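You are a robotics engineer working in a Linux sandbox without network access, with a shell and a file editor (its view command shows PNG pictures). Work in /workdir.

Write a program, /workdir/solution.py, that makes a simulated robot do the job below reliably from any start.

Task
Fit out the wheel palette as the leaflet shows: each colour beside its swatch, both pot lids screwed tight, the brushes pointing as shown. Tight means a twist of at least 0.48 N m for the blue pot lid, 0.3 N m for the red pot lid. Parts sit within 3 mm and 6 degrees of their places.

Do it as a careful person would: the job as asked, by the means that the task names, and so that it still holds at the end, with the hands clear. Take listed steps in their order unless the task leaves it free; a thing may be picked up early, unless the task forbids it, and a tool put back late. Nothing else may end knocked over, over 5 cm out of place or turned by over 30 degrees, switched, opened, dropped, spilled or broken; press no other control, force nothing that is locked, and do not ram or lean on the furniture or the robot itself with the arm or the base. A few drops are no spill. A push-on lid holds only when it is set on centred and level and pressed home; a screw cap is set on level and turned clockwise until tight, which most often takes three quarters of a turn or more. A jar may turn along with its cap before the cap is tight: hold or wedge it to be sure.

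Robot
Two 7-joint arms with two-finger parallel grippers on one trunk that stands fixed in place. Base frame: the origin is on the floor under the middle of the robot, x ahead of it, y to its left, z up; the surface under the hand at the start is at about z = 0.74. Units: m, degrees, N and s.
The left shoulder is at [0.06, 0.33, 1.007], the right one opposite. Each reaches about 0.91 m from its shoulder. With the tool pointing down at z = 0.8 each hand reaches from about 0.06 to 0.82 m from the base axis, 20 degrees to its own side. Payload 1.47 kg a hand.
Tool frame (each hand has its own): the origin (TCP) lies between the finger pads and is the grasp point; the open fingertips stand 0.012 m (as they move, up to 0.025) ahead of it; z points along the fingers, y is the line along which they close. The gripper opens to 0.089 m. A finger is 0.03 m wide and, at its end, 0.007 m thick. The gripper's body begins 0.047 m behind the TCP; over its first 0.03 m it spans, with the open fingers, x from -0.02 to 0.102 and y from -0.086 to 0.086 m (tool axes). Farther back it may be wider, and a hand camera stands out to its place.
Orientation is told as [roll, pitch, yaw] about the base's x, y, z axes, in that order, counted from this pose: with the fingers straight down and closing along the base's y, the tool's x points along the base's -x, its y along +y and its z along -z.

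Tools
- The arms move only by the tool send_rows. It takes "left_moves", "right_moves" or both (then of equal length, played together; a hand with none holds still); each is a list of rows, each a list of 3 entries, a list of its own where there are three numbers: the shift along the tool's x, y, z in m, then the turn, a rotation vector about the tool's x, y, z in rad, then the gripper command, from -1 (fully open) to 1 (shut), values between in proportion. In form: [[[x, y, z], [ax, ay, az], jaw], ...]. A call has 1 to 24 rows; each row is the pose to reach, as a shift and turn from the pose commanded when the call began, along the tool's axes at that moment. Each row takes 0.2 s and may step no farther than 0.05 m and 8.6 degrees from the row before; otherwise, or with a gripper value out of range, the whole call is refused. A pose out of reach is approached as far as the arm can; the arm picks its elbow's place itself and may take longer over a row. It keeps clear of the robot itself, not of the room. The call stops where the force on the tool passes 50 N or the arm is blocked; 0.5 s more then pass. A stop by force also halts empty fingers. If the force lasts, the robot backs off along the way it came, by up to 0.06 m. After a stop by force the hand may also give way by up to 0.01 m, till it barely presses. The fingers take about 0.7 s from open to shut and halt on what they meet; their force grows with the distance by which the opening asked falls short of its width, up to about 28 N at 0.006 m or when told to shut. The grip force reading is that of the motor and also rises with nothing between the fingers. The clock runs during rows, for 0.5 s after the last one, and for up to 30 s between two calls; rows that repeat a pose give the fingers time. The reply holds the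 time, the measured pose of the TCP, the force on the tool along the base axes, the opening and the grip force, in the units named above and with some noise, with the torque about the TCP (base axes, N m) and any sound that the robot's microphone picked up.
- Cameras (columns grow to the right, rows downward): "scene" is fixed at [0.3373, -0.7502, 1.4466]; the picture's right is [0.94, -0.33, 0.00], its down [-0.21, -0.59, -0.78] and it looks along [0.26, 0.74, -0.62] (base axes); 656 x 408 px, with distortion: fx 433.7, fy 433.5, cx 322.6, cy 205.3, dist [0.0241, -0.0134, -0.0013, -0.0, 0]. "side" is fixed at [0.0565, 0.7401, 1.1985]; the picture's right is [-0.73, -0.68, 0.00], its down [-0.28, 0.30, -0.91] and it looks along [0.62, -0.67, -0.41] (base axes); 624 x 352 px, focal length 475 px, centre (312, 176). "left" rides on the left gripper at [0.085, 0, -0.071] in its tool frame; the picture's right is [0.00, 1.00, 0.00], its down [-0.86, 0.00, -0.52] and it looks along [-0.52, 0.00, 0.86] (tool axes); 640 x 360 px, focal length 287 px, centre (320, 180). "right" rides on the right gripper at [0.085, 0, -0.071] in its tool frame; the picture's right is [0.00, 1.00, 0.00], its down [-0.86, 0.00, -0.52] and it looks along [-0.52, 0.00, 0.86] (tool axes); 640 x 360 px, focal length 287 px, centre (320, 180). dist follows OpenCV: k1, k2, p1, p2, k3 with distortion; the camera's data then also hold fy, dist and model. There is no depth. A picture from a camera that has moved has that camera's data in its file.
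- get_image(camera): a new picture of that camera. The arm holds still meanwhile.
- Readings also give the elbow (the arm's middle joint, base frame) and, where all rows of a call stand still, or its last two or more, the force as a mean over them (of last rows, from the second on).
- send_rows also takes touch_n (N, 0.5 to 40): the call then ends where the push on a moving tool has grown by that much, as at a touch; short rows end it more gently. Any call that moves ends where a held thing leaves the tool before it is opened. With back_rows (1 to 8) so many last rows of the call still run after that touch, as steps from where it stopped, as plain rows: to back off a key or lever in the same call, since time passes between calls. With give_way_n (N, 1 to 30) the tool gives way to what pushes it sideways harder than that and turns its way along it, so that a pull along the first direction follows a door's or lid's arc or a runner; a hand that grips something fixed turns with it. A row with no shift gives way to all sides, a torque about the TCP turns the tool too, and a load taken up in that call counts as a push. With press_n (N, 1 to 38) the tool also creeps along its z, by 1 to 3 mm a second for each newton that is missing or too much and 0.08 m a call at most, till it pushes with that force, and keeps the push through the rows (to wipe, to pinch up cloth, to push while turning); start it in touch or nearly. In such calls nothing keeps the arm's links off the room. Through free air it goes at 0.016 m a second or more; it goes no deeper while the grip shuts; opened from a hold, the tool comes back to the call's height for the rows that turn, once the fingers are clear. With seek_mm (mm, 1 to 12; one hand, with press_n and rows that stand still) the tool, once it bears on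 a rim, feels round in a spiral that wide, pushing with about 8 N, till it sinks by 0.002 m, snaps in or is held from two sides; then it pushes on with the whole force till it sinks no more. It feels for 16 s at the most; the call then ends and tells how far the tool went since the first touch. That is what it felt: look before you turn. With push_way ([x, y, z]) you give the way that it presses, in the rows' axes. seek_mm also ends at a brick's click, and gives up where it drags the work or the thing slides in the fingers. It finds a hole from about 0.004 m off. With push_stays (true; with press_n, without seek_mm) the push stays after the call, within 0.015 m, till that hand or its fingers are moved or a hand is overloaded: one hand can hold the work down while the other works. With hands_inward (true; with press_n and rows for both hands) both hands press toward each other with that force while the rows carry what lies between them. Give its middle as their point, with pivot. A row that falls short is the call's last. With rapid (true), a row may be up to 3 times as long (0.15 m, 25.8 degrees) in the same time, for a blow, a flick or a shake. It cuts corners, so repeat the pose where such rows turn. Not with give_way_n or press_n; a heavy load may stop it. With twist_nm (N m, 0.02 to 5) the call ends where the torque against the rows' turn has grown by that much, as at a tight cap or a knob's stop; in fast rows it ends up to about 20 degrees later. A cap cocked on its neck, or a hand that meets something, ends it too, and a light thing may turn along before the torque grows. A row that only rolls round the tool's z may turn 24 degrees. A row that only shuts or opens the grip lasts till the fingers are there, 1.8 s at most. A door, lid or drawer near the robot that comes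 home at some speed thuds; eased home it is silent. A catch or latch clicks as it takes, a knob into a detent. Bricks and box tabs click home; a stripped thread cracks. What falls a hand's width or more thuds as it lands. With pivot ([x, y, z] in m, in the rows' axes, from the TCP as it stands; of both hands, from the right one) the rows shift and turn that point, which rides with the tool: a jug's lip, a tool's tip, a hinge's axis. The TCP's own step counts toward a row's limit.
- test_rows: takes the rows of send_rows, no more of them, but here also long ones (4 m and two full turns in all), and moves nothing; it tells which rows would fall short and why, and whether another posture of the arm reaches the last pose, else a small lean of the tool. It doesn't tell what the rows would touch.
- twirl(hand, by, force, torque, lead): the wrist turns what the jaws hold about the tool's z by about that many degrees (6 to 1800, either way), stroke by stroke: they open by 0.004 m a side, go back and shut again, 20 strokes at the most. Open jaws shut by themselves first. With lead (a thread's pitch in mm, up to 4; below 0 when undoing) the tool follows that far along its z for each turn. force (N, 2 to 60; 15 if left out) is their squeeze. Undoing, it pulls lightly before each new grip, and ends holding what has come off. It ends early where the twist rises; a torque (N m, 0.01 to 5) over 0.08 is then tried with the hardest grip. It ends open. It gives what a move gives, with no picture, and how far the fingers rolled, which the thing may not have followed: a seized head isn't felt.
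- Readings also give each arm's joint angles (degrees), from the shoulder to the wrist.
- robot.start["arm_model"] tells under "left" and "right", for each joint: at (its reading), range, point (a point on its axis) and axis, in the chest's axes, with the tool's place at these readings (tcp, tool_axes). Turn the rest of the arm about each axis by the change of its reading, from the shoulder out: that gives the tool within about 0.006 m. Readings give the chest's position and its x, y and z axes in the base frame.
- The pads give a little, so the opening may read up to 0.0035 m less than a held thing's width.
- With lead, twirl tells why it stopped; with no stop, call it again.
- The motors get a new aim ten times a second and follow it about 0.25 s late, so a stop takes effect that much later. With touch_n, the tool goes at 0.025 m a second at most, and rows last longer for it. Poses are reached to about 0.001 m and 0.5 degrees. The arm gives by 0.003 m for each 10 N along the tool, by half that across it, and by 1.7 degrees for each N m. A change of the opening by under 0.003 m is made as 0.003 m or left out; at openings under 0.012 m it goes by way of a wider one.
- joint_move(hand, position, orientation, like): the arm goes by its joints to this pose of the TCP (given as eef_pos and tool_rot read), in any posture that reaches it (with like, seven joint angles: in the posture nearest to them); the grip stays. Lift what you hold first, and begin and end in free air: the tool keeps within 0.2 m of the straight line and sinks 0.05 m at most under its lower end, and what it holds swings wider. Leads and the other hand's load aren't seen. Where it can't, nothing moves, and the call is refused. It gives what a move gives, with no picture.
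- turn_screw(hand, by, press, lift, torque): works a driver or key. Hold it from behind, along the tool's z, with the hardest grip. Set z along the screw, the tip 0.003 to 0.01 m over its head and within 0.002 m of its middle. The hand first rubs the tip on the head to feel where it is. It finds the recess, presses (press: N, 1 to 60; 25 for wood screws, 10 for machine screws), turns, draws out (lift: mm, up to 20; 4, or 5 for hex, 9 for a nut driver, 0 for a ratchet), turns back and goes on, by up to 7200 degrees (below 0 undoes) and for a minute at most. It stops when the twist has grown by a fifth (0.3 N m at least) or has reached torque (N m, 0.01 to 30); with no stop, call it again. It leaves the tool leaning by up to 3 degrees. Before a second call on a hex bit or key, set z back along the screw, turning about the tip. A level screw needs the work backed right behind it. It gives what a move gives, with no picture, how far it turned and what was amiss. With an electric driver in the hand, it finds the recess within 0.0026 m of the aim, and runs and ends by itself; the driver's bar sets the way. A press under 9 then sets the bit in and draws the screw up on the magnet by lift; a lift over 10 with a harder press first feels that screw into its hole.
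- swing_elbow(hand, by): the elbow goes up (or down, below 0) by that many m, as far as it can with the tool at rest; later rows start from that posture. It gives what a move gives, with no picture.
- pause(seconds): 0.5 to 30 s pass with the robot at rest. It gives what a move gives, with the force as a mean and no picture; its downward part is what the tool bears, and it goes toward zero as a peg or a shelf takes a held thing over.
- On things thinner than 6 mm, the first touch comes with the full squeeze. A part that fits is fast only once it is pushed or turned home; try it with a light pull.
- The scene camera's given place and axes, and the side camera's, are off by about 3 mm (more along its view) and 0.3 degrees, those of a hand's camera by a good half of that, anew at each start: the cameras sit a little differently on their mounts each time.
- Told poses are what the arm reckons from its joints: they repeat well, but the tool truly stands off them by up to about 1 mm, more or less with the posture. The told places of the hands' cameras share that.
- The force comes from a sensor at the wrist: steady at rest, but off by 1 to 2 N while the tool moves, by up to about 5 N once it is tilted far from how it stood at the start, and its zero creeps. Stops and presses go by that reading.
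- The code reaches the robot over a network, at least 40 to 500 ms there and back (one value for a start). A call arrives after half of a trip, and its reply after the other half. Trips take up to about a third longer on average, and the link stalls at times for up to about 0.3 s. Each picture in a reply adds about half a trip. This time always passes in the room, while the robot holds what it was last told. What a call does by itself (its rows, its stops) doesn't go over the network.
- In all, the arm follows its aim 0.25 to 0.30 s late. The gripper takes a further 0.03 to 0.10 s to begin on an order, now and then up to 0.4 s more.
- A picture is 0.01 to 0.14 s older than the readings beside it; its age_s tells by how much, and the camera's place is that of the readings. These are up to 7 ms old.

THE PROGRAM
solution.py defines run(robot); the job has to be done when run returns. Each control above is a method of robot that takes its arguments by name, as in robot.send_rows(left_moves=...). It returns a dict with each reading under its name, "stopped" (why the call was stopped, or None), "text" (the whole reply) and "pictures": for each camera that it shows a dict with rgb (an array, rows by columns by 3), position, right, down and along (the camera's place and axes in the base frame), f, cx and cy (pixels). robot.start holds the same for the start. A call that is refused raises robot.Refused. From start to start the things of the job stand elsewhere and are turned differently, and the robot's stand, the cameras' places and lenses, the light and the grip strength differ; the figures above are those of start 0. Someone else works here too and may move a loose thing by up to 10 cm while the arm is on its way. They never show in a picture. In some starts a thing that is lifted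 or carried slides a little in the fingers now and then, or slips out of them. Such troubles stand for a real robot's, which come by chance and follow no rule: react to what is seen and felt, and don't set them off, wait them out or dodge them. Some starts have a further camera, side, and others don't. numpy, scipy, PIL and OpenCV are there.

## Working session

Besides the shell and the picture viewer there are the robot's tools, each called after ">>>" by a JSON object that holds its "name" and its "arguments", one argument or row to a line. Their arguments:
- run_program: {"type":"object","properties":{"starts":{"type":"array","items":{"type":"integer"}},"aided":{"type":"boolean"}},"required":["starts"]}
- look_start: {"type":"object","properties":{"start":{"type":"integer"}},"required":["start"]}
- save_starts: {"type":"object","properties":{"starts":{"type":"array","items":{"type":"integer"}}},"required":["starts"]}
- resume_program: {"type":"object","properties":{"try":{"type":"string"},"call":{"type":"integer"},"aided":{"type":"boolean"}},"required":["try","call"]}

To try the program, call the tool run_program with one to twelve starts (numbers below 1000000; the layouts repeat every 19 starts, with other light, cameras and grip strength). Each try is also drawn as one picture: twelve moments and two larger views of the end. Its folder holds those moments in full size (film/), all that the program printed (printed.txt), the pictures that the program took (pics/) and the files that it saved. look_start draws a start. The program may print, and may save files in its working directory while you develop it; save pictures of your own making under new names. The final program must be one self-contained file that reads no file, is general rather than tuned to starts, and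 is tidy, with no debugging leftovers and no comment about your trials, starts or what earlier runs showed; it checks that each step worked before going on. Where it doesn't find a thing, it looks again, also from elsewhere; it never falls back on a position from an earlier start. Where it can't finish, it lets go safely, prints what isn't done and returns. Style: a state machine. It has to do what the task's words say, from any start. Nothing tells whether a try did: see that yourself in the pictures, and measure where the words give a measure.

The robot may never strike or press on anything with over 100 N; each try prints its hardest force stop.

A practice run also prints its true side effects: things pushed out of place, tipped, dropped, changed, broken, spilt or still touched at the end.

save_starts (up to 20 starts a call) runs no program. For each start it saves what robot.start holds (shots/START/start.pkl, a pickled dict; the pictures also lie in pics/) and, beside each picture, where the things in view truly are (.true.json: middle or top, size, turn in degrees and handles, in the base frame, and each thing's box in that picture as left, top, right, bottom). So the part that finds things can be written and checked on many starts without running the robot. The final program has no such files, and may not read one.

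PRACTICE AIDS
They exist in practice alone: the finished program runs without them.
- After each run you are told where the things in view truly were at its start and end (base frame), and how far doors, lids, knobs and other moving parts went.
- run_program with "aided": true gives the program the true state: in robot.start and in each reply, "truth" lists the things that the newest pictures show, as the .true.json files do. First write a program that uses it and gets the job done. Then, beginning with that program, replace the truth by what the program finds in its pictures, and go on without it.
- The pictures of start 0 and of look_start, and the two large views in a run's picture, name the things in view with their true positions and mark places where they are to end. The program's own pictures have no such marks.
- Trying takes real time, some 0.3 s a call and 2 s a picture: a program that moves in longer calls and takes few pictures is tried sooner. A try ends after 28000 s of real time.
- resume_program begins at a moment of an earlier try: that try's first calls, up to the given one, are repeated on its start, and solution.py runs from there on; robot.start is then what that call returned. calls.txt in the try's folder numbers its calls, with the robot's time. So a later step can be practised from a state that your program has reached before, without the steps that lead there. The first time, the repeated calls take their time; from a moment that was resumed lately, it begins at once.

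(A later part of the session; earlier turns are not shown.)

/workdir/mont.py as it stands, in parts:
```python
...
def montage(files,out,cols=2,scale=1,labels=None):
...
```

>>> {"name": "run_program", "arguments": {
  "starts": [101,102,103,104,105,106,107,108,109,110,111,112]
}}

```text
start 101: the program ran to its end; ended at 1052 s after 493 calls; force stops 0; side effects: none; picture: runs/026_start101/film.png
truly, at the start (base frame, m): wheel palette middle [0.626, 0.008, 0.765], turned -90.0 degrees; green colour cake middle [0.448, 0.258, 0.756], turned -5.0 degrees; pink colour cake middle [0.512, 0.346, 0.756], turned -120.0 degrees; black colour cake middle [0.454, 0.165, 0.756], turned -167.0 degrees; yellow colour cake middle [0.752, 0.389, 0.756], turned -20.0 degrees; blue colour cake middle [0.59, 0.282, 0.756], turned 8.0 degrees; brown colour cake middle [0.567, 0.231, 0.756], turned 90.0 degrees; red colour cake middle [0.695, 0.302, 0.756], turned 92.0 degrees; grey colour cake middle [0.636, 0.308, 0.756], turned 89.0 degrees; teal colour cake middle [0.665, 0.245, 0.756], turned 132.0 degrees; orange colour cake middle [0.697, 0.39, 0.756], turned -103.0 degrees; beige colour cake middle [0.593, 0.357, 0.756], turned 179.0 degrees; purple colour cake middle [0.726, 0.244, 0.756], turned 91.0 degrees; mixing cup middle [0.729, -0.353, 0.759], turned 90.0 degrees; masking tape roll middle [0.43, -0.161, 0.754], turned -30.0 degrees; blue water pot middle [0.73, -0.206, 0.77], turned -90.0 degrees
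truly, at the end (base frame, m): wheel palette middle [0.626, 0.008, 0.765], turned -90.0 degrees; green colour cake middle [0.555, 0.108, 0.77], turned -20.0 degrees; pink colour cake middle [0.626, -0.017, 0.77], turned -150.0 degrees; black colour cake middle [0.699, 0.107, 0.77], turned -152.0 degrees; yellow colour cake middle [0.709, 0.065, 0.77], turned -60.0 degrees; blue colour cake middle [0.554, 0.025, 0.77], turned 27.0 degrees; brown colour cake middle [0.627, 0.149, 0.77], turned 94.0 degrees; red colour cake middle [0.667, -0.006, 0.77], turned 67.0 degrees; grey colour cake middle [0.668, 0.137, 0.77], turned 109.0 degrees; teal colour cake middle [0.543, 0.066, 0.77], turned 132.0 degrees; orange colour cake middle [0.698, 0.024, 0.77], turned -84.0 degrees; beige colour cake middle [0.585, 0.138, 0.77], turned 144.0 degrees; purple colour cake middle [0.584, -0.006, 0.77], turned 36.0 degrees; mixing cup middle [0.626, 0.066, 0.773], turned 141.0 degrees; masking tape roll middle [0.626, -0.07, 0.771], turned 65.0 degrees; blue water pot middle [0.698, -0.07, 0.784], turned -92.0 degrees
The palette is fitted out.

start 102: the program ran to its end; ended at 913 s after 515 calls; force stops 0; side effects: none; picture: runs/026_start102/film.png
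truly, at the start (base frame, m): wheel palette middle [0.623, -0.1, 0.765], turned -90.0 degrees; green colour cake middle [0.381, 0.045, 0.748], turned 83.0 degrees; pink colour cake middle [0.384, 0.204, 0.748], turned -101.0 degrees; black colour cake middle [0.435, 0.208, 0.753], turned 149.0 degrees; yellow colour cake middle [0.617, 0.285, 0.756], turned 65.0 degrees; blue colour cake middle [0.581, 0.216, 0.756], turned -141.0 degrees; brown colour cake middle [0.769, 0.225, 0.754], turned 81.0 degrees; red colour cake middle [0.753, 0.139, 0.756], turned 138.0 degrees; grey colour cake middle [0.584, 0.142, 0.756], turned -94.0 degrees; teal colour cake middle [0.712, 0.226, 0.756], turned 83.0 degrees; orange colour cake middle [0.644, 0.209, 0.756], turned -153.0 degrees; beige colour cake middle [0.696, 0.168, 0.756], turned -90.0 degrees; purple colour cake middle [0.633, 0.157, 0.756], turned -3.0 degrees; mixing cup middle [0.72, -0.49, 0.759], turned 36.0 degrees; masking tape roll middle [0.437, -0.281, 0.755], turned -47.0 degrees; blue water pot middle [0.728, -0.313, 0.77], turned -90.0 degrees
truly, at the end (base frame, m): wheel palette middle [0.623, -0.1, 0.765], turned -90.0 degrees; green colour cake middle [0.552, 0.0, 0.77], turned 68.0 degrees; pink colour cake middle [0.623, -0.125, 0.77], turned -99.0 degrees; black colour cake middle [0.695, 0.0, 0.77], turned 36.0 degrees; yellow colour cake middle [0.706, -0.041, 0.77], turned 110.0 degrees; blue colour cake middle [0.552, -0.083, 0.77], turned -112.0 degrees; brown colour cake middle [0.624, 0.041, 0.77], turned -33.0 degrees; red colour cake middle [0.664, -0.114, 0.77], turned 103.0 degrees; grey colour cake middle [0.665, 0.03, 0.77], turned -49.0 degrees; teal colour cake middle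 [0.541, -0.041, 0.77], turned 83.0 degrees; orange colour cake middle [0.695, -0.083, 0.77], turned -118.0 degrees; beige colour cake middle [0.582, 0.03, 0.77], turned -105.0 degrees; purple colour cake middle [0.582, -0.114, 0.77], turned -48.0 degrees; mixing cup middle [0.623, -0.041, 0.773], turned 76.0 degrees; masking tape roll middle [0.624, -0.178, 0.771], turned 92.0 degrees; blue water pot middle [0.695, -0.178, 0.784], turned -91.0 degrees
The palette is fitted out.

start 103: the program ran to its end; ended at 1092 s after 586 calls; force stops 0; side effects: none; picture: runs/026_start103/film.png
truly, at the start (base frame, m): wheel palette middle [0.648, -0.041, 0.765], turned 86.0 degrees; green colour cake middle [0.549, 0.353, 0.753], turned 88.0 degrees; pink colour cake middle [0.437, 0.285, 0.754], turned -158.0 degrees; black colour cake middle [0.373, 0.123, 0.748], turned -146.0 degrees; yellow colour cake middle [0.573, 0.253, 0.756], turned -132.0 degrees; blue colour cake middle [0.696, 0.356, 0.752], turned 158.0 degrees; brown colour cake middle [0.563, 0.173, 0.756], turned 90.0 degrees; red colour cake middle [0.772, 0.334, 0.753], turned 99.0 degrees; grey colour cake middle [0.605, 0.316, 0.756], turned 82.0 degrees; teal colour cake middle [0.633, 0.173, 0.756], turned 90.0 degrees; orange colour cake middle [0.755, 0.208, 0.756], turned 100.0 degrees; beige colour cake middle [0.653, 0.295, 0.756], turned 85.0 degrees; purple colour cake middle [0.703, 0.173, 0.756], turned 90.0 degrees; mixing cup middle [0.729, -0.441, 0.759], turned -97.0 degrees; masking tape roll middle [0.426, -0.225, 0.753], turned 164.0 degrees; blue water pot middle [0.728, -0.263, 0.77], turned -90.0 degrees
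truly, at the end (base frame, m): wheel palette middle [0.648, -0.041, 0.765], turned 86.0 degrees; green colour cake middle [0.713, -0.145, 0.77], turned 94.0 degrees; pink colour cake middle [0.649, -0.015, 0.77], turned 144.0 degrees; black colour cake middle [0.57, -0.135, 0.77], turned 179.0 degrees; yellow colour cake middle [0.561, -0.093, 0.77], turned -161.0 degrees; blue colour cake middle [0.719, -0.062, 0.77], turned 31.0 degrees; brown colour cake middle [0.638, -0.181, 0.77], turned -169.0 degrees; red colour cake middle [0.607, -0.025, 0.77], turned 23.0 degrees; grey colour cake middle [0.598, -0.168, 0.77], turned 123.0 degrees; teal colour cake middle [0.726, -0.104, 0.77], turned 126.0 degrees; orange colour cake middle [0.575, -0.053, 0.77], turned 116.0 degrees; beige colour cake middle [0.68, -0.173, 0.77], turned -14.0 degrees; purple colour cake middle [0.691, -0.03, 0.77], turned 148.0 degrees; mixing cup middle [0.644, -0.098, 0.773], turned -66.0 degrees; masking tape roll middle [0.653, 0.038, 0.771], turned -146.0 degrees; blue water pot middle [0.581, 0.042, 0.784], turned -95.0 degrees
The palette is fitted out.

start 104: the program ran to its end; ended at 1672 s after 1062 calls; force stops 0; side effects: none; picture: runs/026_start104/film.png
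truly, at the start (base frame, m): wheel palette middle [0.625, -0.105, 0.765], turned -90.0 degrees; green colour cake middle [0.487, 0.284, 0.756], turned 93.0 degrees; pink colour cake middle [0.406, 0.287, 0.748], turned -175.0 degrees; black colour cake middle [0.473, 0.049, 0.756], turned 24.0 degrees; yellow colour cake middle [0.772, 0.208, 0.753], turned 122.0 degrees; blue colour cake middle [0.64, 0.198, 0.756], turned 142.0 degrees; brown colour cake middle [0.575, 0.125, 0.756], turned 128.0 degrees; red colour cake middle [0.773, 0.271, 0.753], turned 8.0 degrees; grey colour cake middle [0.646, 0.274, 0.756], turned -119.0 degrees; teal colour cake middle [0.586, 0.191, 0.756], turned 3.0 degrees; orange colour cake middle [0.709, 0.298, 0.753], turned 71.0 degrees; beige colour cake middle [0.701, 0.195, 0.756], turned -108.0 degrees; purple colour cake middle [0.691, 0.122, 0.756], turned 147.0 degrees; mixing cup middle [0.73, -0.465, 0.759], turned 90.0 degrees; masking tape roll middle [0.664, -0.483, 0.757], turned 80.0 degrees; blue water pot middle [0.73, -0.318, 0.77], turned -90.0 degrees
truly, at the end (base frame, m): wheel palette middle [0.626, -0.105, 0.765], turned -90.0 degrees; green colour cake middle [0.554, -0.006, 0.77], turned 62.0 degrees; pink colour cake middle [0.626, -0.13, 0.77], turned -85.0 degrees; black colour cake middle [0.698, -0.006, 0.77], turned -41.0 degrees; yellow colour cake middle [0.709, -0.046, 0.77], turned -45.0 degrees; blue colour cake middle [0.554, -0.089, 0.77], turned -177.0 degrees; brown colour cake middle [0.626, 0.036, 0.77], turned 89.0 degrees; red colour cake middle [0.667, -0.118, 0.77], turned -155.0 degrees; grey colour cake middle [0.667, 0.025, 0.77], turned -148.0 degrees; teal colour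 cake middle [0.543, -0.047, 0.77], turned 8.0 degrees; orange colour cake middle [0.698, -0.088, 0.77], turned -59.0 degrees; beige colour cake middle [0.584, 0.025, 0.77], turned -129.0 degrees; purple colour cake middle [0.584, -0.118, 0.77], turned 103.0 degrees; mixing cup middle [0.626, -0.047, 0.773], turned 121.0 degrees; masking tape roll middle [0.626, -0.183, 0.771], turned 110.0 degrees; blue water pot middle [0.698, -0.183, 0.784], turned -91.0 degrees
Not done: red lid

start 105: the program ran to its end; ended at 970 s after 502 calls; force stops 0; side effects: none; picture: runs/026_start105/film.png
truly, at the start (base frame, m): wheel palette middle [0.623, -0.1, 0.765], turned -90.0 degrees; green colour cake middle [0.366, 0.077, 0.748], turned -142.0 degrees; pink colour cake middle [0.49, 0.242, 0.756], turned -150.0 degrees; black colour cake middle [0.436, 0.163, 0.754], turned 99.0 degrees; yellow colour cake middle [0.563, 0.255, 0.756], turned 90.0 degrees; blue colour cake middle [0.581, 0.109, 0.756], turned 88.0 degrees; brown colour cake middle [0.752, 0.302, 0.754], turned -7.0 degrees; red colour cake middle [0.744, 0.243, 0.756], turned -16.0 degrees; grey colour cake middle [0.633, 0.189, 0.756], turned 90.0 degrees; teal colour cake middle [0.588, 0.178, 0.756], turned 172.0 degrees; orange colour cake middle [0.688, 0.238, 0.756], turned 38.0 degrees; beige colour cake middle [0.761, 0.186, 0.756], turned 140.0 degrees; purple colour cake middle [0.648, 0.14, 0.756], turned -87.0 degrees; mixing cup middle [0.728, -0.46, 0.759], turned 90.0 degrees; masking tape roll middle [0.627, -0.542, 0.749], turned -77.0 degrees; blue water pot middle [0.728, -0.313, 0.77], turned -90.0 degrees
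truly, at the end (base frame, m): wheel palette middle [0.623, -0.1, 0.765], turned -90.0 degrees; green colour cake middle [0.551, 0.0, 0.77], turned -162.0 degrees; pink colour cake middle [0.623, -0.125, 0.77], turned -51.0 degrees; black colour cake middle [0.695, 0.0, 0.77], turned 62.0 degrees; yellow colour cake middle [0.706, -0.042, 0.77], turned 135.0 degrees; blue colour cake middle [0.551, -0.083, 0.77], turned 72.0 degrees; brown colour cake middle [0.624, 0.041, 0.77], turned -78.0 degrees; red colour cake middle [0.664, -0.114, 0.77], turned -61.0 degrees; grey colour cake middle [0.665, 0.03, 0.77], turned 125.0 degrees; teal colour cake middle [0.54, -0.041, 0.77], turned -167.0 degrees; orange colour cake middle [0.695, -0.083, 0.77], turned 63.0 degrees; beige colour cake middle [0.581, 0.03, 0.77], turned 10.0 degrees; purple colour cake middle [0.581, -0.114, 0.77], turned -127.0 degrees; mixing cup middle [0.623, -0.041, 0.773], turned 125.0 degrees; masking tape roll middle [0.623, -0.177, 0.771], turned -41.0 degrees; blue water pot middle [0.695, -0.178, 0.784], turned -91.0 degrees
The palette is fitted out.

start 106: the program ran to its end; ended at 962 s after 507 calls; force stops 0; side effects: none; picture: runs/026_start106/film.png
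truly, at the start (base frame, m): wheel palette middle [0.673, 0.0, 0.765], turned -90.0 degrees; green colour cake middle [0.484, 0.381, 0.753], turned -31.0 degrees; pink colour cake middle [0.431, 0.207, 0.748], turned 138.0 degrees; black colour cake middle [0.565, 0.248, 0.756], turned 161.0 degrees; yellow colour cake middle [0.806, 0.261, 0.756], turned 175.0 degrees; blue colour cake middle [0.613, 0.289, 0.756], turned 90.0 degrees; brown colour cake middle [0.62, 0.242, 0.756], turned 171.0 degrees; red colour cake middle [0.696, 0.389, 0.756], turned -176.0 degrees; grey colour cake middle [0.696, 0.274, 0.756], turned 88.0 degrees; teal colour cake middle [0.754, 0.281, 0.756], turned -118.0 degrees; orange colour cake middle [0.734, 0.222, 0.756], turned 134.0 degrees; beige colour cake middle [0.821, 0.404, 0.752], turned 49.0 degrees; purple colour cake middle [0.628, 0.357, 0.756], turned 96.0 degrees; mixing cup middle [0.771, -0.387, 0.759], turned 122.0 degrees; masking tape roll middle [0.617, -0.455, 0.749], turned 125.0 degrees; blue water pot middle [0.778, -0.213, 0.77], turned -90.0 degrees
truly, at the end (base frame, m): wheel palette middle [0.673, 0.001, 0.765], turned -90.0 degrees; green colour cake middle [0.601, 0.1, 0.77], turned 173.0 degrees; pink colour cake middle [0.673, -0.024, 0.77], turned 143.0 degrees; black colour cake middle [0.745, 0.1, 0.77], turned -145.0 degrees; yellow colour cake middle [0.756, 0.058, 0.77], turned 161.0 degrees; blue colour cake middle [0.602, 0.017, 0.77], turned 115.0 degrees; brown colour cake middle [0.673, 0.141, 0.77], turned 121.0 degrees; red colour cake middle [0.715, -0.013, 0.77], turned -126.0 degrees; grey colour cake middle [0.715, 0.131, 0.77], turned 118.0 degrees; teal colour cake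 middle [0.591, 0.059, 0.77], turned -122.0 degrees; orange colour cake middle [0.745, 0.017, 0.77], turned 174.0 degrees; beige colour cake middle [0.632, 0.13, 0.77], turned -47.0 degrees; purple colour cake middle [0.632, -0.014, 0.77], turned 31.0 degrees; mixing cup middle [0.674, 0.059, 0.773], turned 132.0 degrees; masking tape roll middle [0.674, -0.078, 0.771], turned 160.0 degrees; blue water pot middle [0.745, -0.077, 0.784], turned -91.0 degrees
The palette is fitted out.

start 107: the program ran to its end; ended at 1010 s after 539 calls; force stops 0; side effects: none; picture: runs/026_start107/film.png
truly, at the start (base frame, m): wheel palette middle [0.673, -0.15, 0.765], turned -90.0 degrees; green colour cake middle [0.417, 0.143, 0.748], turned -42.0 degrees; pink colour cake middle [0.557, 0.255, 0.753], turned 153.0 degrees; black colour cake middle [0.502, 0.027, 0.756], turned -46.0 degrees; yellow colour cake middle [0.616, 0.253, 0.753], turned 31.0 degrees; blue colour cake middle [0.613, 0.139, 0.756], turned 90.0 degrees; brown colour cake middle [0.628, 0.061, 0.756], turned 125.0 degrees; red colour cake middle [0.82, 0.22, 0.753], turned 36.0 degrees; grey colour cake middle [0.683, 0.139, 0.756], turned 90.0 degrees; teal colour cake middle [0.683, 0.073, 0.756], turned 90.0 degrees; orange colour cake middle [0.685, 0.214, 0.756], turned 150.0 degrees; beige colour cake middle [0.784, 0.131, 0.756], turned -156.0 degrees; purple colour cake middle [0.761, 0.224, 0.756], turned 118.0 degrees; mixing cup middle [0.766, -0.552, 0.758], turned -136.0 degrees; masking tape roll middle [0.497, -0.498, 0.757], turned 165.0 degrees; blue water pot middle [0.778, -0.363, 0.77], turned -90.0 degrees
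truly, at the end (base frame, m): wheel palette middle [0.674, -0.15, 0.765], turned -90.0 degrees; green colour cake middle [0.601, -0.05, 0.77], turned -71.0 degrees; pink colour cake middle [0.674, -0.175, 0.77], turned 31.0 degrees; black colour cake middle [0.745, -0.05, 0.77], turned -108.0 degrees; yellow colour cake middle [0.756, -0.092, 0.77], turned -80.0 degrees; blue colour cake middle [0.602, -0.134, 0.77], turned 155.0 degrees; brown colour cake middle [0.673, -0.009, 0.77], turned 120.0 degrees; red colour cake middle [0.715, -0.164, 0.77], turned -117.0 degrees; grey colour cake middle [0.715, -0.02, 0.77], turned 146.0 degrees; teal colour cake middle [0.59, -0.092, 0.77], turned 100.0 degrees; orange colour cake middle [0.745, -0.133, 0.77], turned 38.0 degrees; beige colour cake middle [0.631, -0.02, 0.77], turned 104.0 degrees; purple colour cake middle [0.632, -0.164, 0.77], turned 153.0 degrees; mixing cup middle [0.674, -0.092, 0.773], turned -107.0 degrees; masking tape roll middle [0.673, -0.227, 0.771], turned 172.0 degrees; blue water pot middle [0.746, -0.227, 0.784], turned -90.0 degrees
The palette is fitted out.

start 108: the program ran to its end; ended at 818 s after 468 calls; force stops 0; side effects: none; picture: runs/026_start108/film.png
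truly, at the start (base frame, m): wheel palette middle [0.623, -0.1, 0.765], turned -90.0 degrees; green colour cake middle [0.359, 0.043, 0.748], turned -9.0 degrees; pink colour cake middle [0.412, 0.043, 0.748], turned 178.0 degrees; black colour cake middle [0.465, 0.067, 0.756], turned 3.0 degrees; yellow colour cake middle [0.573, 0.284, 0.756], turned 170.0 degrees; blue colour cake middle [0.563, 0.189, 0.756], turned 90.0 degrees; brown colour cake middle [0.579, 0.104, 0.756], turned -121.0 degrees; red colour cake middle [0.631, 0.304, 0.753], turned 125.0 degrees; grey colour cake middle [0.659, 0.205, 0.756], turned -26.0 degrees; teal colour cake middle [0.633, 0.123, 0.756], turned 90.0 degrees; orange colour cake middle [0.729, 0.293, 0.756], turned -41.0 degrees; beige colour cake middle [0.739, 0.181, 0.756], turned 58.0 degrees; purple colour cake middle [0.727, 0.125, 0.756], turned 150.0 degrees; mixing cup middle [0.728, -0.46, 0.759], turned 90.0 degrees; masking tape roll middle [0.436, -0.454, 0.755], turned -101.0 degrees; blue water pot middle [0.728, -0.313, 0.77], turned -90.0 degrees
truly, at the end (base frame, m): wheel palette middle [0.623, -0.1, 0.765], turned -90.0 degrees; green colour cake middle [0.551, 0.0, 0.77], turned -24.0 degrees; pink colour cake middle [0.623, -0.125, 0.77], turned -177.0 degrees; black colour cake middle [0.695, 0.0, 0.77], turned 83.0 degrees; yellow colour cake middle [0.706, -0.042, 0.77], turned -150.0 degrees; blue colour cake middle [0.551, -0.083, 0.77], turned 125.0 degrees; brown colour cake middle [0.623, 0.041, 0.77], turned -124.0 degrees; red colour cake middle [0.664, -0.113, 0.77], turned 40.0 degrees; grey colour cake middle [0.665, 0.03, 0.77], turned 4.0 degrees; teal colour cake middle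 [0.541, -0.042, 0.77], turned 100.0 degrees; orange colour cake middle [0.695, -0.083, 0.77], turned -5.0 degrees; beige colour cake middle [0.582, 0.03, 0.77], turned 38.0 degrees; purple colour cake middle [0.582, -0.114, 0.77], turned 105.0 degrees; mixing cup middle [0.623, -0.041, 0.773], turned 125.0 degrees; masking tape roll middle [0.623, -0.178, 0.771], turned 46.0 degrees; blue water pot middle [0.695, -0.178, 0.784], turned -91.0 degrees
The palette is fitted out.

start 109: the program ran to its end; ended at 1002 s after 596 calls; force stops 0; side effects: none; picture: runs/026_start109/film.png
truly, at the start (base frame, m): wheel palette middle [0.623, -0.2, 0.765], turned -90.0 degrees; green colour cake middle [0.384, 0.112, 0.748], turned 76.0 degrees; pink colour cake middle [0.376, -0.089, 0.748], turned -49.0 degrees; black colour cake middle [0.464, -0.088, 0.756], turned -109.0 degrees; yellow colour cake middle [0.576, 0.205, 0.753], turned -60.0 degrees; blue colour cake middle [0.56, 0.075, 0.756], turned -51.0 degrees; brown colour cake middle [0.563, 0.023, 0.756], turned 90.0 degrees; red colour cake middle [0.683, 0.106, 0.756], turned -93.0 degrees; grey colour cake middle [0.644, 0.187, 0.756], turned -36.0 degrees; teal colour cake middle [0.633, 0.023, 0.756], turned 90.0 degrees; orange colour cake middle [0.759, 0.102, 0.756], turned -152.0 degrees; beige colour cake middle [0.711, 0.169, 0.756], turned 74.0 degrees; purple colour cake middle [0.703, 0.023, 0.756], turned 90.0 degrees; mixing cup middle [0.73, -0.594, 0.759], turned 110.0 degrees; masking tape roll middle [0.58, -0.641, 0.749], turned 179.0 degrees; blue water pot middle [0.728, -0.413, 0.77], turned -90.0 degrees
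truly, at the end (base frame, m): wheel palette middle [0.623, -0.199, 0.765], turned -90.0 degrees; green colour cake middle [0.551, -0.1, 0.77], turned 46.0 degrees; pink colour cake middle [0.623, -0.224, 0.77], turned -135.0 degrees; black colour cake middle [0.695, -0.1, 0.77], turned -119.0 degrees; yellow colour cake middle [0.706, -0.142, 0.77], turned -36.0 degrees; blue colour cake middle [0.552, -0.182, 0.77], turned -76.0 degrees; brown colour cake middle [0.623, -0.058, 0.77], turned 85.0 degrees; red colour cake middle [0.665, -0.213, 0.77], turned -58.0 degrees; grey colour cake middle [0.665, -0.069, 0.77], turned 34.0 degrees; teal colour cake middle [0.54, -0.141, 0.77], turned 70.0 degrees; orange colour cake middle [0.695, -0.183, 0.77], turned -171.0 degrees; beige colour cake middle [0.582, -0.07, 0.77], turned 48.0 degrees; purple colour cake middle [0.582, -0.213, 0.77], turned 179.0 degrees; mixing cup middle [0.623, -0.141, 0.773], turned -145.0 degrees; masking tape roll middle [0.623, -0.278, 0.771], turned -132.0 degrees; blue water pot middle [0.695, -0.277, 0.784], turned -91.0 degrees
The palette is fitted out.

start 110: the program ran to its end; ended at 865 s after 461 calls; force stops 0; side effects: none; picture: runs/026_start110/film.png
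truly, at the start (base frame, m): wheel palette middle [0.623, 0.0, 0.765], turned -90.0 degrees; green colour cake middle [0.408, 0.116, 0.748], turned -45.0 degrees; pink colour cake middle [0.482, 0.368, 0.756], turned -122.0 degrees; black colour cake middle [0.48, 0.171, 0.756], turned 1.0 degrees; yellow colour cake middle [0.563, 0.355, 0.756], turned 90.0 degrees; blue colour cake middle [0.563, 0.289, 0.756], turned 90.0 degrees; brown colour cake middle [0.634, 0.237, 0.756], turned 64.0 degrees; red colour cake middle [0.644, 0.372, 0.756], turned -123.0 degrees; grey colour cake middle [0.615, 0.318, 0.756], turned 87.0 degrees; teal colour cake middle [0.688, 0.28, 0.756], turned -162.0 degrees; orange colour cake middle [0.564, 0.203, 0.756], turned -30.0 degrees; beige colour cake middle [0.761, 0.353, 0.756], turned -158.0 degrees; purple colour cake middle [0.748, 0.275, 0.756], turned 3.0 degrees; mixing cup middle [0.7, -0.393, 0.759], turned 100.0 degrees; masking tape roll middle [0.395, -0.205, 0.749], turned -165.0 degrees; blue water pot middle [0.728, -0.213, 0.77], turned -90.0 degrees
truly, at the end (base frame, m): wheel palette middle [0.623, 0.0, 0.765], turned -90.0 degrees; green colour cake middle [0.551, 0.1, 0.77], turned -55.0 degrees; pink colour cake middle [0.623, -0.025, 0.77], turned -157.0 degrees; black colour cake middle [0.695, 0.1, 0.77], turned 6.0 degrees; yellow colour cake middle [0.706, 0.058, 0.77], turned 25.0 degrees; blue colour cake middle [0.552, 0.017, 0.77], turned 115.0 degrees; brown colour cake middle [0.623, 0.141, 0.77], turned 14.0 degrees; red colour cake middle [0.665, -0.014, 0.77], turned -158.0 degrees; grey colour cake middle [0.665, 0.13, 0.77], turned 107.0 degrees; teal colour cake middle [0.54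, 0.058, 0.77], turned -162.0 degrees; orange colour cake middle [0.695, 0.016, 0.77], turned 5.0 degrees; beige colour cake middle [0.582, 0.13, 0.77], turned 172.0 degrees; purple colour cake middle [0.581, -0.014, 0.77], turned -52.0 degrees; mixing cup middle [0.622, 0.058, 0.773], turned 140.0 degrees; masking tape roll middle [0.623, -0.078, 0.771], turned -161.0 degrees; blue water pot middle [0.695, -0.078, 0.784], turned -91.0 degrees
The palette is fitted out.

start 111: the program ran to its end; ended at 1008 s after 546 calls; force stops 0; side effects: none; picture: runs/026_start111/film.png
truly, at the start (base frame, m): wheel palette middle [0.596, -0.115, 0.765], turned -175.0 degrees; green colour cake middle [0.327, 0.015, 0.748], turned -52.0 degrees; pink colour cake middle [0.434, 0.205, 0.753], turned 149.0 degrees; black colour cake middle [0.465, 0.066, 0.756], turned 108.0 degrees; yellow colour cake middle [0.585, 0.29, 0.756], turned 109.0 degrees; blue colour cake middle [0.565, 0.224, 0.756], turned -176.0 degrees; brown colour cake middle [0.56, 0.174, 0.756], turned 19.0 degrees; red colour cake middle [0.681, 0.261, 0.756], turned -116.0 degrees; grey colour cake middle [0.77, 0.218, 0.753], turned 141.0 degrees; teal colour cake middle [0.741, 0.294, 0.756], turned 133.0 degrees; orange colour cake middle [0.629, 0.193, 0.756], turned -160.0 degrees; beige colour cake middle [0.592, 0.094, 0.756], turned -114.0 degrees; purple colour cake middle [0.734, 0.14, 0.756], turned 4.0 degrees; mixing cup middle [0.728, -0.46, 0.759], turned 90.0 degrees; masking tape roll middle [0.375, -0.373, 0.749], turned -1.0 degrees; blue water pot middle [0.728, -0.313, 0.77], turned -90.0 degrees
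truly, at the end (base frame, m): wheel palette middle [0.596, -0.115, 0.765], turned -175.0 degrees; green colour cake middle [0.69, -0.035, 0.77], turned -78.0 degrees; pink colour cake middle [0.571, -0.116, 0.77], turned 91.0 degrees; black colour cake middle [0.701, -0.178, 0.77], turned 19.0 degrees; yellow colour cake middle [0.661, -0.192, 0.77], turned 64.0 degrees; blue colour cake middle [0.607, -0.042, 0.77], turned 159.0 degrees; brown colour cake middle [0.737, -0.103, 0.77], turned -63.0 degrees; red colour cake middle [0.586, -0.157, 0.77], turned -61.0 degrees; grey colour cake middle [0.729, -0.145, 0.77], turned 33.0 degrees; teal colour cake middle [0.647, -0.028, 0.77], turned 82.0 degrees; orange colour cake middle [0.619, -0.185, 0.77], turned -101.0 degrees; beige colour cake middle [0.722, -0.062, 0.77], turned -114.0 degrees; purple colour cake middle [0.579, -0.075, 0.77], turned -11.0 degrees; mixing cup middle [0.654, -0.11, 0.773], turned 120.0 degrees; masking tape roll middle [0.518, -0.121, 0.771], turned 95.0 degrees; blue water pot middle [0.524, -0.193, 0.784], turned -87.0 degrees
The palette is fitted out.

start 112: the program ran to its end; ended at 904 s after 528 calls; force stops 0; side effects: none; picture: runs/026_start112/film.png
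truly, at the start (base frame, m): wheel palette middle [0.673, -0.05, 0.765], turned -90.0 degrees; green colour cake middle [0.509, 0.311, 0.756], turned -166.0 degrees; pink colour cake middle [0.485, 0.093, 0.753], turned 121.0 degrees; black colour cake middle [0.566, 0.283, 0.756], turned -121.0 degrees; yellow colour cake middle [0.649, 0.333, 0.756], turned 27.0 degrees; blue colour cake middle [0.627, 0.223, 0.756], turned -163.0 degrees; brown colour cake middle [0.613, 0.173, 0.756], turned 90.0 degrees; red colour cake middle [0.762, 0.306, 0.756], turned 165.0 degrees; grey colour cake middle [0.707, 0.296, 0.756], turned 124.0 degrees; teal colour cake middle [0.683, 0.173, 0.756], turned 90.0 degrees; orange colour cake middle [0.74, 0.354, 0.753], turned 9.0 degrees; beige colour cake middle [0.778, 0.244, 0.756], turned 143.0 degrees; purple colour cake middle [0.753, 0.173, 0.756], turned 90.0 degrees; mixing cup middle [0.753, -0.447, 0.759], turned -169.0 degrees; masking tape roll middle [0.65, -0.517, 0.749], turned -152.0 degrees; blue water pot middle [0.778, -0.263, 0.77], turned -90.0 degrees
truly, at the end (base frame, m): wheel palette middle [0.673, -0.05, 0.765], turned -90.0 degrees; green colour cake middle [0.602, 0.05, 0.77], turned 176.0 degrees; pink colour cake middle [0.673, -0.075, 0.77], turned 99.0 degrees; black colour cake middle [0.745, 0.05, 0.77], turned -101.0 degrees; yellow colour cake middle [0.756, 0.008, 0.77], turned 62.0 degrees; blue colour cake middle [0.601, -0.033, 0.77], turned -133.0 degrees; brown colour cake middle [0.673, 0.091, 0.77], turned 45.0 degrees; red colour cake middle [0.714, -0.064, 0.77], turned 111.0 degrees; grey colour cake middle [0.715, 0.08, 0.77], turned -176.0 degrees; teal colour cake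 middle [0.59, 0.009, 0.77], turned 95.0 degrees; orange colour cake middle [0.745, -0.033, 0.77], turned -135.0 degrees; beige colour cake middle [0.631, 0.08, 0.77], turned 27.0 degrees; purple colour cake middle [0.631, -0.064, 0.77], turned 80.0 degrees; mixing cup middle [0.673, 0.008, 0.773], turned -134.0 degrees; masking tape roll middle [0.673, -0.128, 0.771], turned -112.0 degrees; blue water pot middle [0.745, -0.128, 0.784], turned -91.0 degrees
The palette is fitted out.
```

```bash
cd /workdir && ls runs/026_start104 && ls runs/026_start104/film && ls runs/026_start104/pics | wc -l && head -30 runs/026_start104/calls.txt | cut -c1-200 && cat fin.py && cat runs/026_start104/printed.txt
```

```text
calls.txt
film
film.png
pics
printed.txt
solution.py
00_0s.png
01_53s.png
02_120s.png
03_191s.png
04_270s.png
05_416s.png
06_576s.png
07_845s.png
08_989s.png
09_1217s.png
10_1420s.png
11_1672s.png
262
1 3.7 s send_rows
2 5.4 s joint_move
3 6.7 s send_rows
4 8.7 s send_rows
5 8.8 s get_image
6 13.0 s send_rows
7 18.9 s joint_move
8 20.2 s send_rows
9 21.7 s joint_move
10 23.0 s send_rows
11 27.7 s send_rows
12 27.8 s get_image
13 31.7 s send_rows
14 31.8 s get_image
15 35.8 s send_rows
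16 35.9 s get_image
17 38.4 s send_rows
18 38.5 s get_image
19 40.7 s send_rows
20 40.8 s get_image
21 43.0 s send_rows
22 43.1 s get_image
23 45.1 s send_rows
24 45.1 s get_image
25 48.3 s send_rows
26 52.1 s joint_move
27 53.4 s send_rows
28 54.8 s joint_move
29 56.1 s send_rows
30 60.9 s send_rows
"""python fin.py NNN : the last inspection pictures of runs, cut to the palette"""
from ds import *
import sys
ims=[]
for run in sorted(glob.glob(f'runs/{sys.argv[1]}*'),key=lambda r:int(r.split('start')[1])):
    get,ctx,L=load_run(run); w=pickle.load(open(run+'/worlds.pkl','rb'))[-1]
    V=[get(k) for k in range(w['last']-w['count'],w['last'])]
    corners=apply(w['palette'],rectangle(.19,.13,.01)); v=max(V,key=lambda v:v.shows(apply(w['palette'],grid(np.linspace(-.16,.16,9),np.linspace(-.1,.1,7),[.02]))).sum())
    H=cv2.getPerspectiveTransform(v.project(corners).astype(np.float32),np.float32([(570,0),(0,0),(0,390),(570,390)]))
    im=cv2.warpPerspective(cv2.imread(v.file),H,(570,390),flags=cv2.INTER_CUBIC); cv2.putText(im,run[5:],(4,16),0,.5,(0,255,255),1); ims.append(im)
while len(ims)%3: ims.append(ims[0]*0)
cv2.imwrite('v/m.png',np.vstack([np.hstack(ims[i:i+3]) for i in range(0,len(ims),3)]))
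Not done: red lid
```

View /workdir/runs/026_start104/film.png

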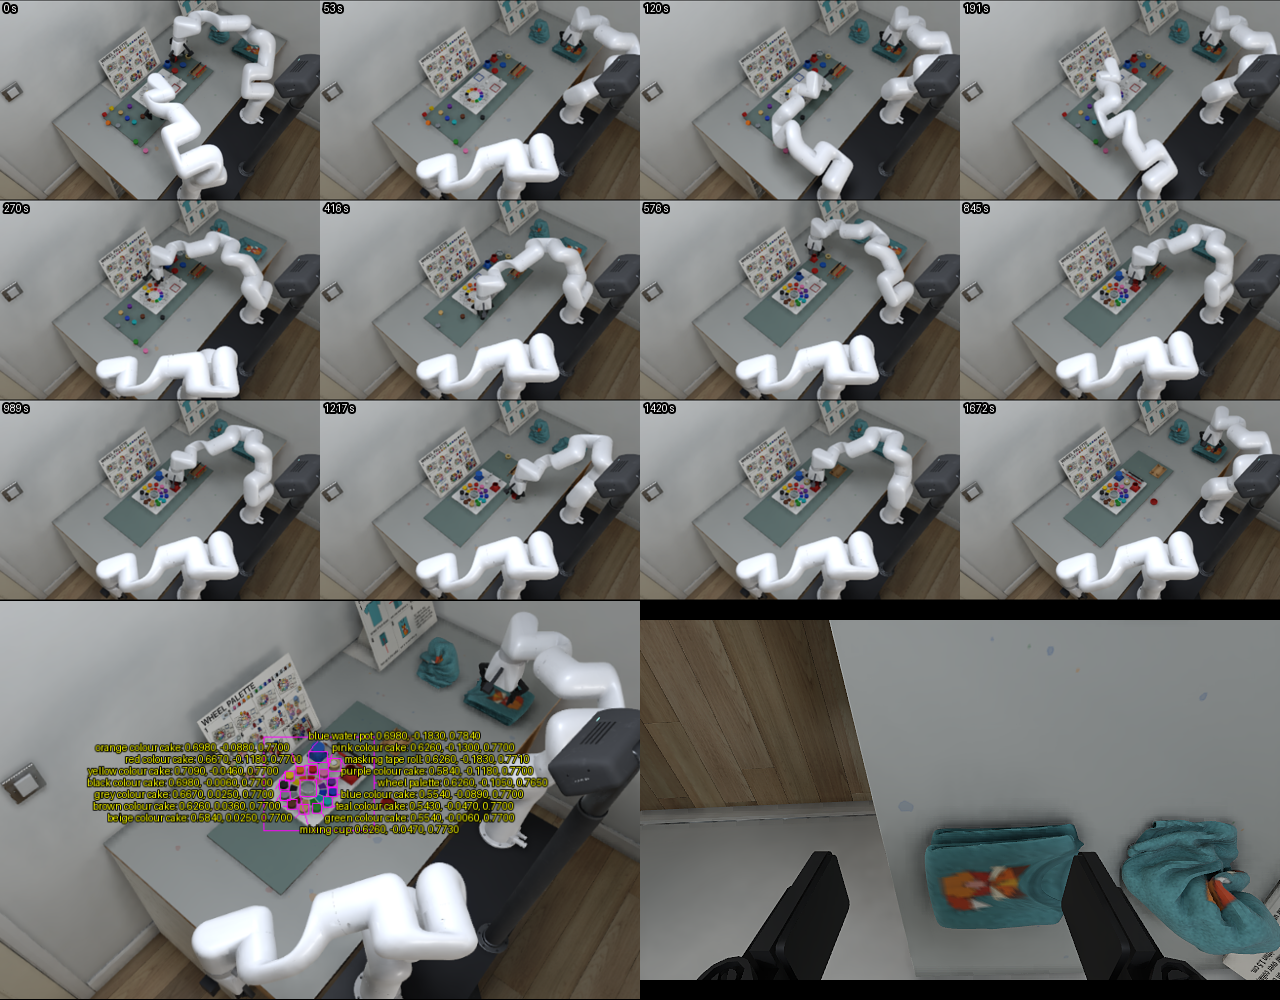

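```bash
cd /workdir && ls runs/026_start104/pics | sort -n | sed -n '1,8p;150,160p' ; grep get_image runs/026_start104/calls.txt | awk '{printf "%s:%s ",$1,$2}' | cut -c1-3000; cat mont.py | head -30
```

```text
000_left.json
000_left.png
000_right.json
000_right.png
000_scene.json
000_scene.png
000_side.json
000_side.png
466_right.png
469_right.json
469_right.png
471_right.json
471_right.png
473_right.json
473_right.png
481_right.json
481_right.png
484_right.json
484_right.png
5:8.8 12:27.8 14:31.8 16:35.9 18:38.5 20:40.8 22:43.1 24:45.1 32:61.9 34:65.9 36:69.9 38:72.4 40:74.6 42:77.1 44:79.1 46:107.8 54:120.3 68:147.9 74:157.5 81:169.0 85:179.9 91:191.5 103:209.9 107:216.4 115:228.8 125:251.4 131:260.5 138:271.4 140:275.1 146:285.2 153:296.6 158:307.5 164:316.0 171:326.8 174:331.6 180:340.6 187:351.4 189:353.9 195:362.7 207:380.9 209:383.8 215:392.4 222:403.1 229:417.5 235:426.6 247:444.8 251:454.3 257:463.0 264:473.8 266:476.2 272:484.7 279:495.8 281:498.9 287:507.2 294:518.1 297:525.9 305:537.5 312:548.2 315:551.8 321:560.4 328:571.8 330:574.1 336:583.2 343:594.4 345:597.0 353:609.6 360:619.1 401:723.9 405:730.1 413:740.7 420:749.6 422:752.1 424:755.7 426:759.4 434:782.1 437:786.8 439:790.4 444:808.5 450:816.9 458:834.8 466:846.1 494:883.3 525:923.4 532:934.0 540:945.0 568:981.5 599:1021.6 606:1031.6 614:1042.2 643:1079.9 674:1119.5 681:1130.1 689:1141.5 717:1178.3 748:1218.0 755:1229.7 761:1239.5 769:1254.0 771:1256.6 777:1266.3 784:1277.4 786:1281.1 792:1291.3 799:1303.2 802:1309.3 804:1312.9 806:1316.6 809:1322.7 817:1333.6 848:1373.6 855:1384.3 863:1395.6 891:1432.2 922:1472.5 929:1484.2 931:1487.8 933:1491.5 935:1496.2 943:1507.0 974:1547.0 981:1557.4 989:1568.3 1017:1605.1 1048:1645.5 1055:1656.9 1057:1660.5 1059:1664.2 
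import sys,cv2,numpy as np
def montage(files,out,cols=2,scale=1,labels=None):
    ims=[cv2.imread(f) if isinstance(f,str) else f for f in files]
    ims=[cv2.resize(i,None,fx=scale,fy=scale,interpolation=cv2.INTER_CUBIC) for i in ims]
    h=max(i.shape[0] for i in ims);w=max(i.shape[1] for i in ims)
    rows=(len(ims)+cols-1)//cols
    M=np.zeros((rows*h,cols*w,3),np.uint8)
    for k,i in enumerate(ims):
        i=i.copy()
        cv2.putText(i,str(labels[k] if labels else k),(5,18),0,0.6,(0,255,255),2)
        M[k//cols*h:k//cols*h+i.shape[0],k%cols*w:k%cols*w+i.shape[1]]=i
    cv2.imwrite(out,M)
```

```bash
cd /workdir && cat > pm.py <<'E'
"""python pm.py run n,n,n [cols] : montage of a final run's pictures by call number"""
import sys,glob
from mont import *
run='runs/'+sys.argv[1].replace('_','_start'); ns=sys.argv[2].split(',')
fs=[glob.glob(f'{run}/pics/{int(n):03d}_*.png')[0] for n in ns]
montage(fs,'v/m.png',int(sys.argv[3]) if len(sys.argv)>3 else 3,1,ns)
E
ls runs/026_start104/pics/*.png | sed 's/.*\///' | sort -n | tail -62 | tr '\n' ' '
```

```text
396_right.png 403_right.png 447_right.png 451_right.png 459_right.png 466_right.png 469_right.png 471_right.png 473_right.png 481_right.png 484_right.png 486_right.png 492_left.png 498_left.png 506_right.png 515_right.png 543_right.png 575_right.png 582_right.png 591_right.png 619_right.png 651_right.png 658_right.png 667_right.png 696_right.png 728_right.png 735_right.png 743_right.png 772_right.png 804_right.png 811_right.png 817_right.png 825_right.png 827_right.png 833_right.png 840_right.png 843_right.png 849_right.png 856_right.png 859_right.png 861_right.png 863_right.png 866_right.png 874_right.png 906_right.png 913_right.png 921_right.png 950_right.png 981_right.png 988_right.png 990_right.png 992_right.png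 995_right.png 1003_right.png 1034_right.png 1041_right.png 1049_right.png 1078_right.png 1109_right.png 1116_right.png 1119_right.png 1121_right.png 
```

```bash
cd /workdir && python pm.py 026_104 506,515,543,575,582,591,619,651,804,811,817,1109 3; sed -n '455,535p' runs/026_start104/calls.txt | tr '\n' ';' | sed 's/send_rows/r/g; s/ s / /g'
```

```text
455 826.3 r;456 830.0 r;457 834.7 r;458 834.8 get_image;459 836.3 r;460 839.0 r;461 840.7 r;462 841.8 r;463 842.6 r;464 844.7 r;465 846.0 r;466 846.1 get_image;467 847.4 r;468 848.9 r;469 850.9 r;470 852.1 r;471 853.6 r;472 854.5 r;473 855.8 r;474 857.4 r;475 858.6 r;476 860.1 r;477 861.0 r;478 862.2 r;479 864.4 r;480 865.6 r;481 867.1 r;482 868.0 r;483 869.2 r;484 871.3 r;485 872.5 r;486 874.0 r;487 874.9 r;488 876.2 r;489 878.2 r;490 879.6 r;491 881.1 r;492 881.9 r;493 883.2 r;494 883.3 get_image;495 884.7 r;496 886.2 r;497 887.8 r;498 889.1 r;499 890.6 r;500 891.5 r;501 892.7 r;502 894.7 r;503 895.9 r;504 897.4 r;505 898.3 r;506 899.5 r;507 901.5 r;508 902.8 r;509 904.2 r;510 905.1 r;511 906.3 r;512 908.4 r;513 909.6 r;514 911.1 r;515 912.0 r;516 913.2 r;517 914.8 r;518 916.1 r;519 917.5 r;520 918.6 r;521 919.6 r;522 920.5 r;523 922.1 r;524 923.3 r;525 923.4 get_image;526 924.8 r;527 928.3 r;528 929.9 r;529 930.9 r;530 932.2 r;531 933.9 r;532 934.0 get_image;533 935.5 r;534 938.5 r;535 940.2 r;
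```

View /workdir/v/m.png

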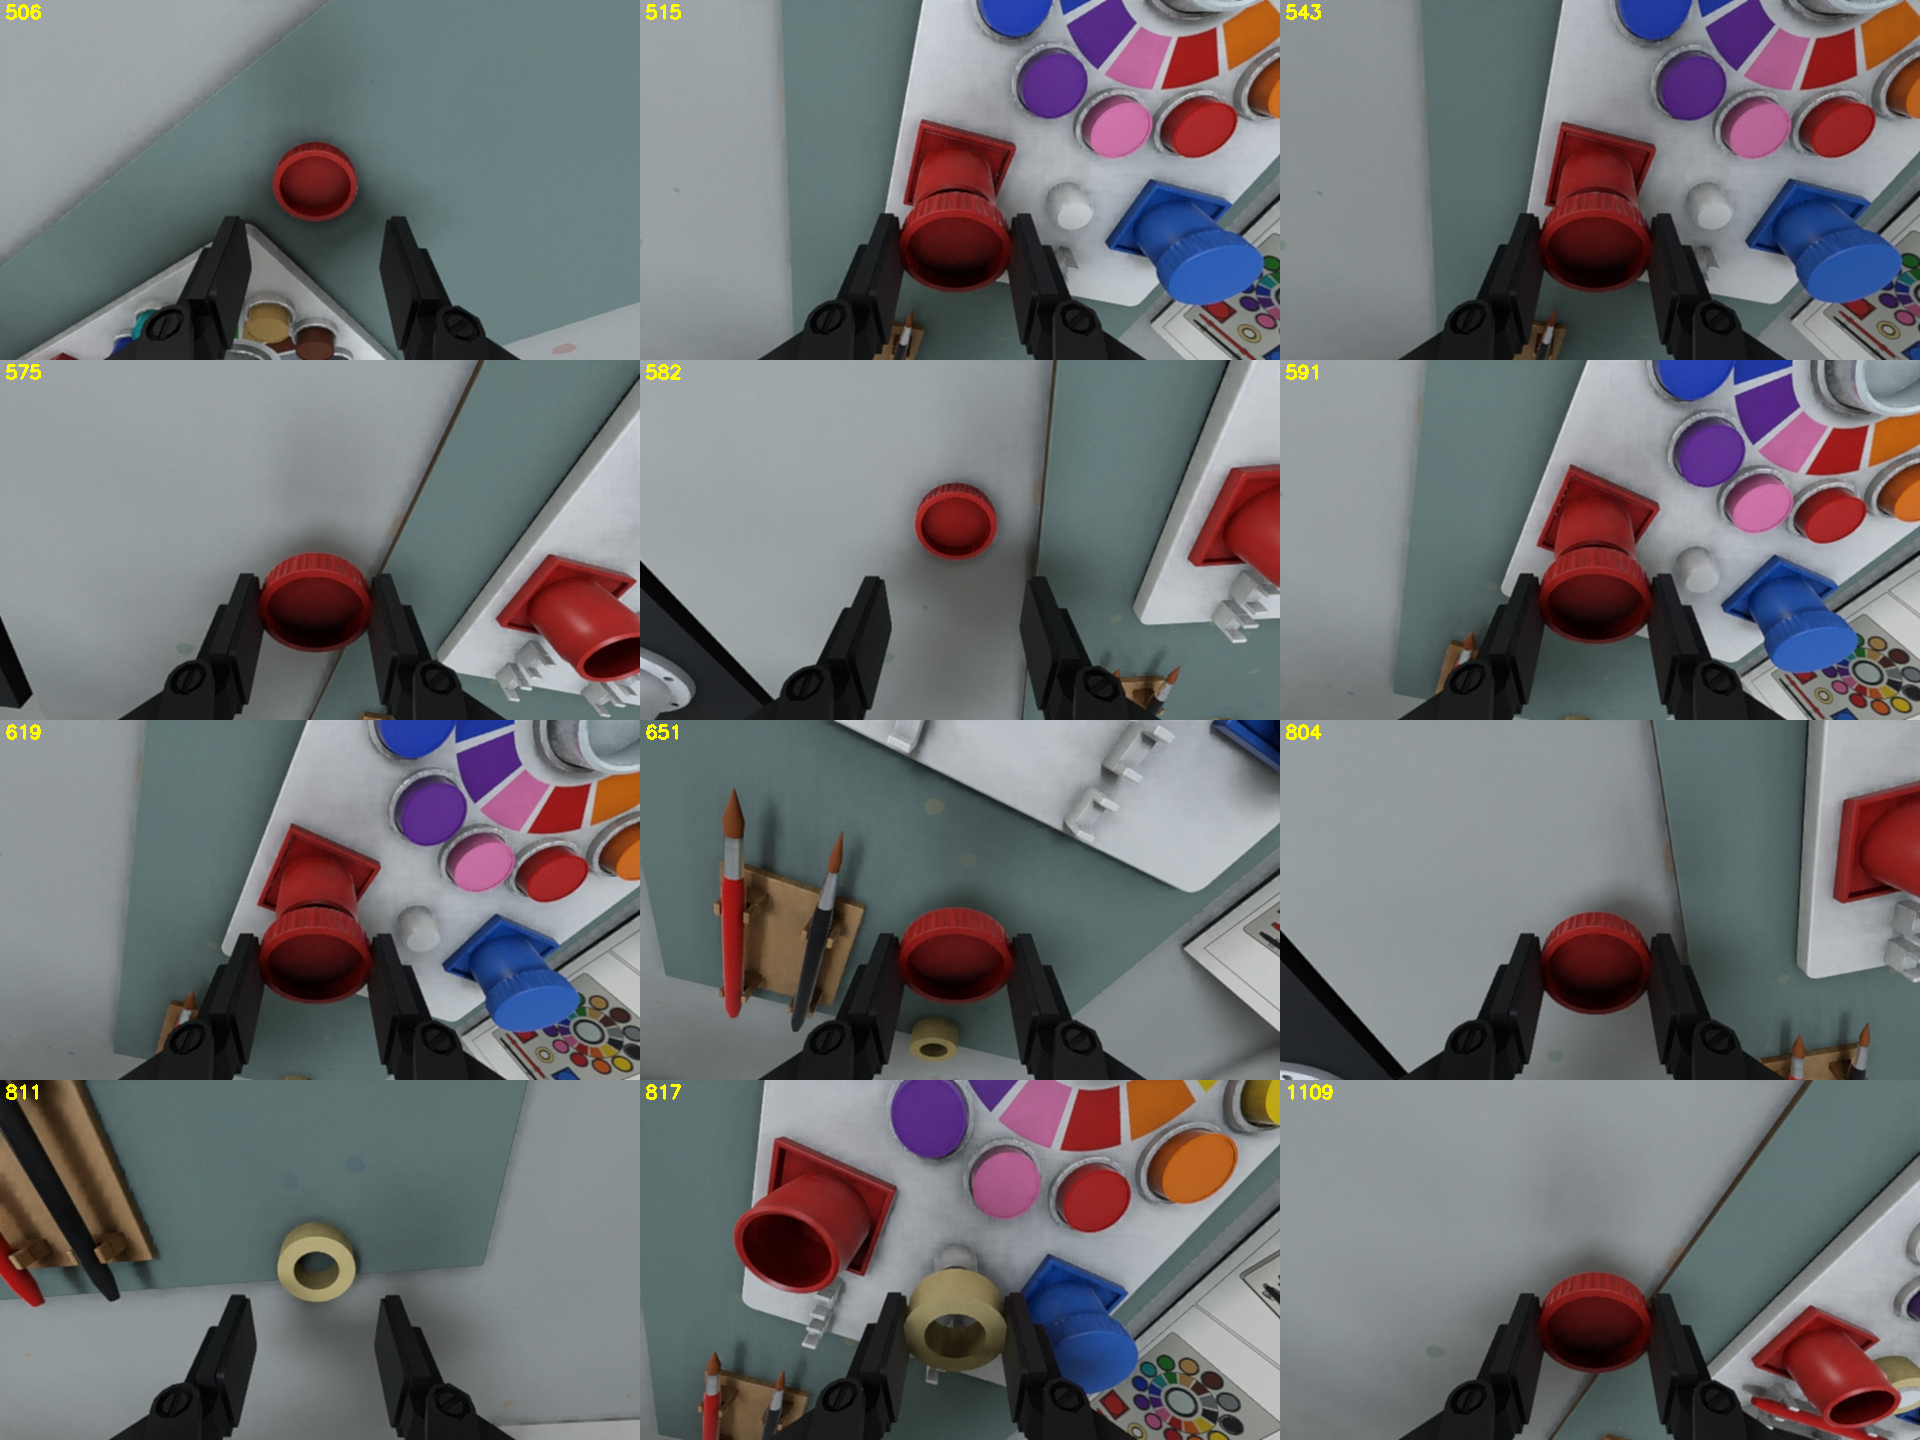

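```bash
cd /workdir && python pm.py 026_104 403,447,451,459,466,469,471,473,481,484,486,492,498 4; sed -n '398,452p' runs/026_start104/calls.txt | tr '\n' ';' | sed 's/send_rows/r/g; s/ s / /g'
```

```text
398 721.3 r;399 722.6 r;400 723.8 r;401 723.9 get_image;402 725.6 r;403 727.9 r;404 730.0 r;405 730.1 get_image;406 731.6 r;407 734.3 r;408 735.9 r;409 737.0 r;410 737.9 r;411 739.4 r;412 740.6 r;413 740.7 get_image;414 742.2 r;415 743.6 r;416 746.2 r;417 747.2 r;418 748.5 r;419 749.5 r;420 749.6 get_image;421 752.0 r;422 752.1 get_image;423 755.6 r;424 755.7 get_image;425 759.3 r;426 759.4 get_image;427 772.4 r;428 774.3 r;429 775.8 r;430 777.0 r;431 778.9 r;432 781.1 r;433 782.0 r;434 782.1 get_image;435 783.0 r;436 786.7 r;437 786.8 get_image;438 790.4 r;439 790.4 get_image;440 800.9 r;441 802.4 joint_move;442 803.7 r;443 808.4 r;444 808.5 get_image;445 809.9 r;446 812.1 r;447 813.7 r;448 814.6 r;449 816.9 r;450 816.9 get_image;451 818.3 r;452 821.5 r;
```

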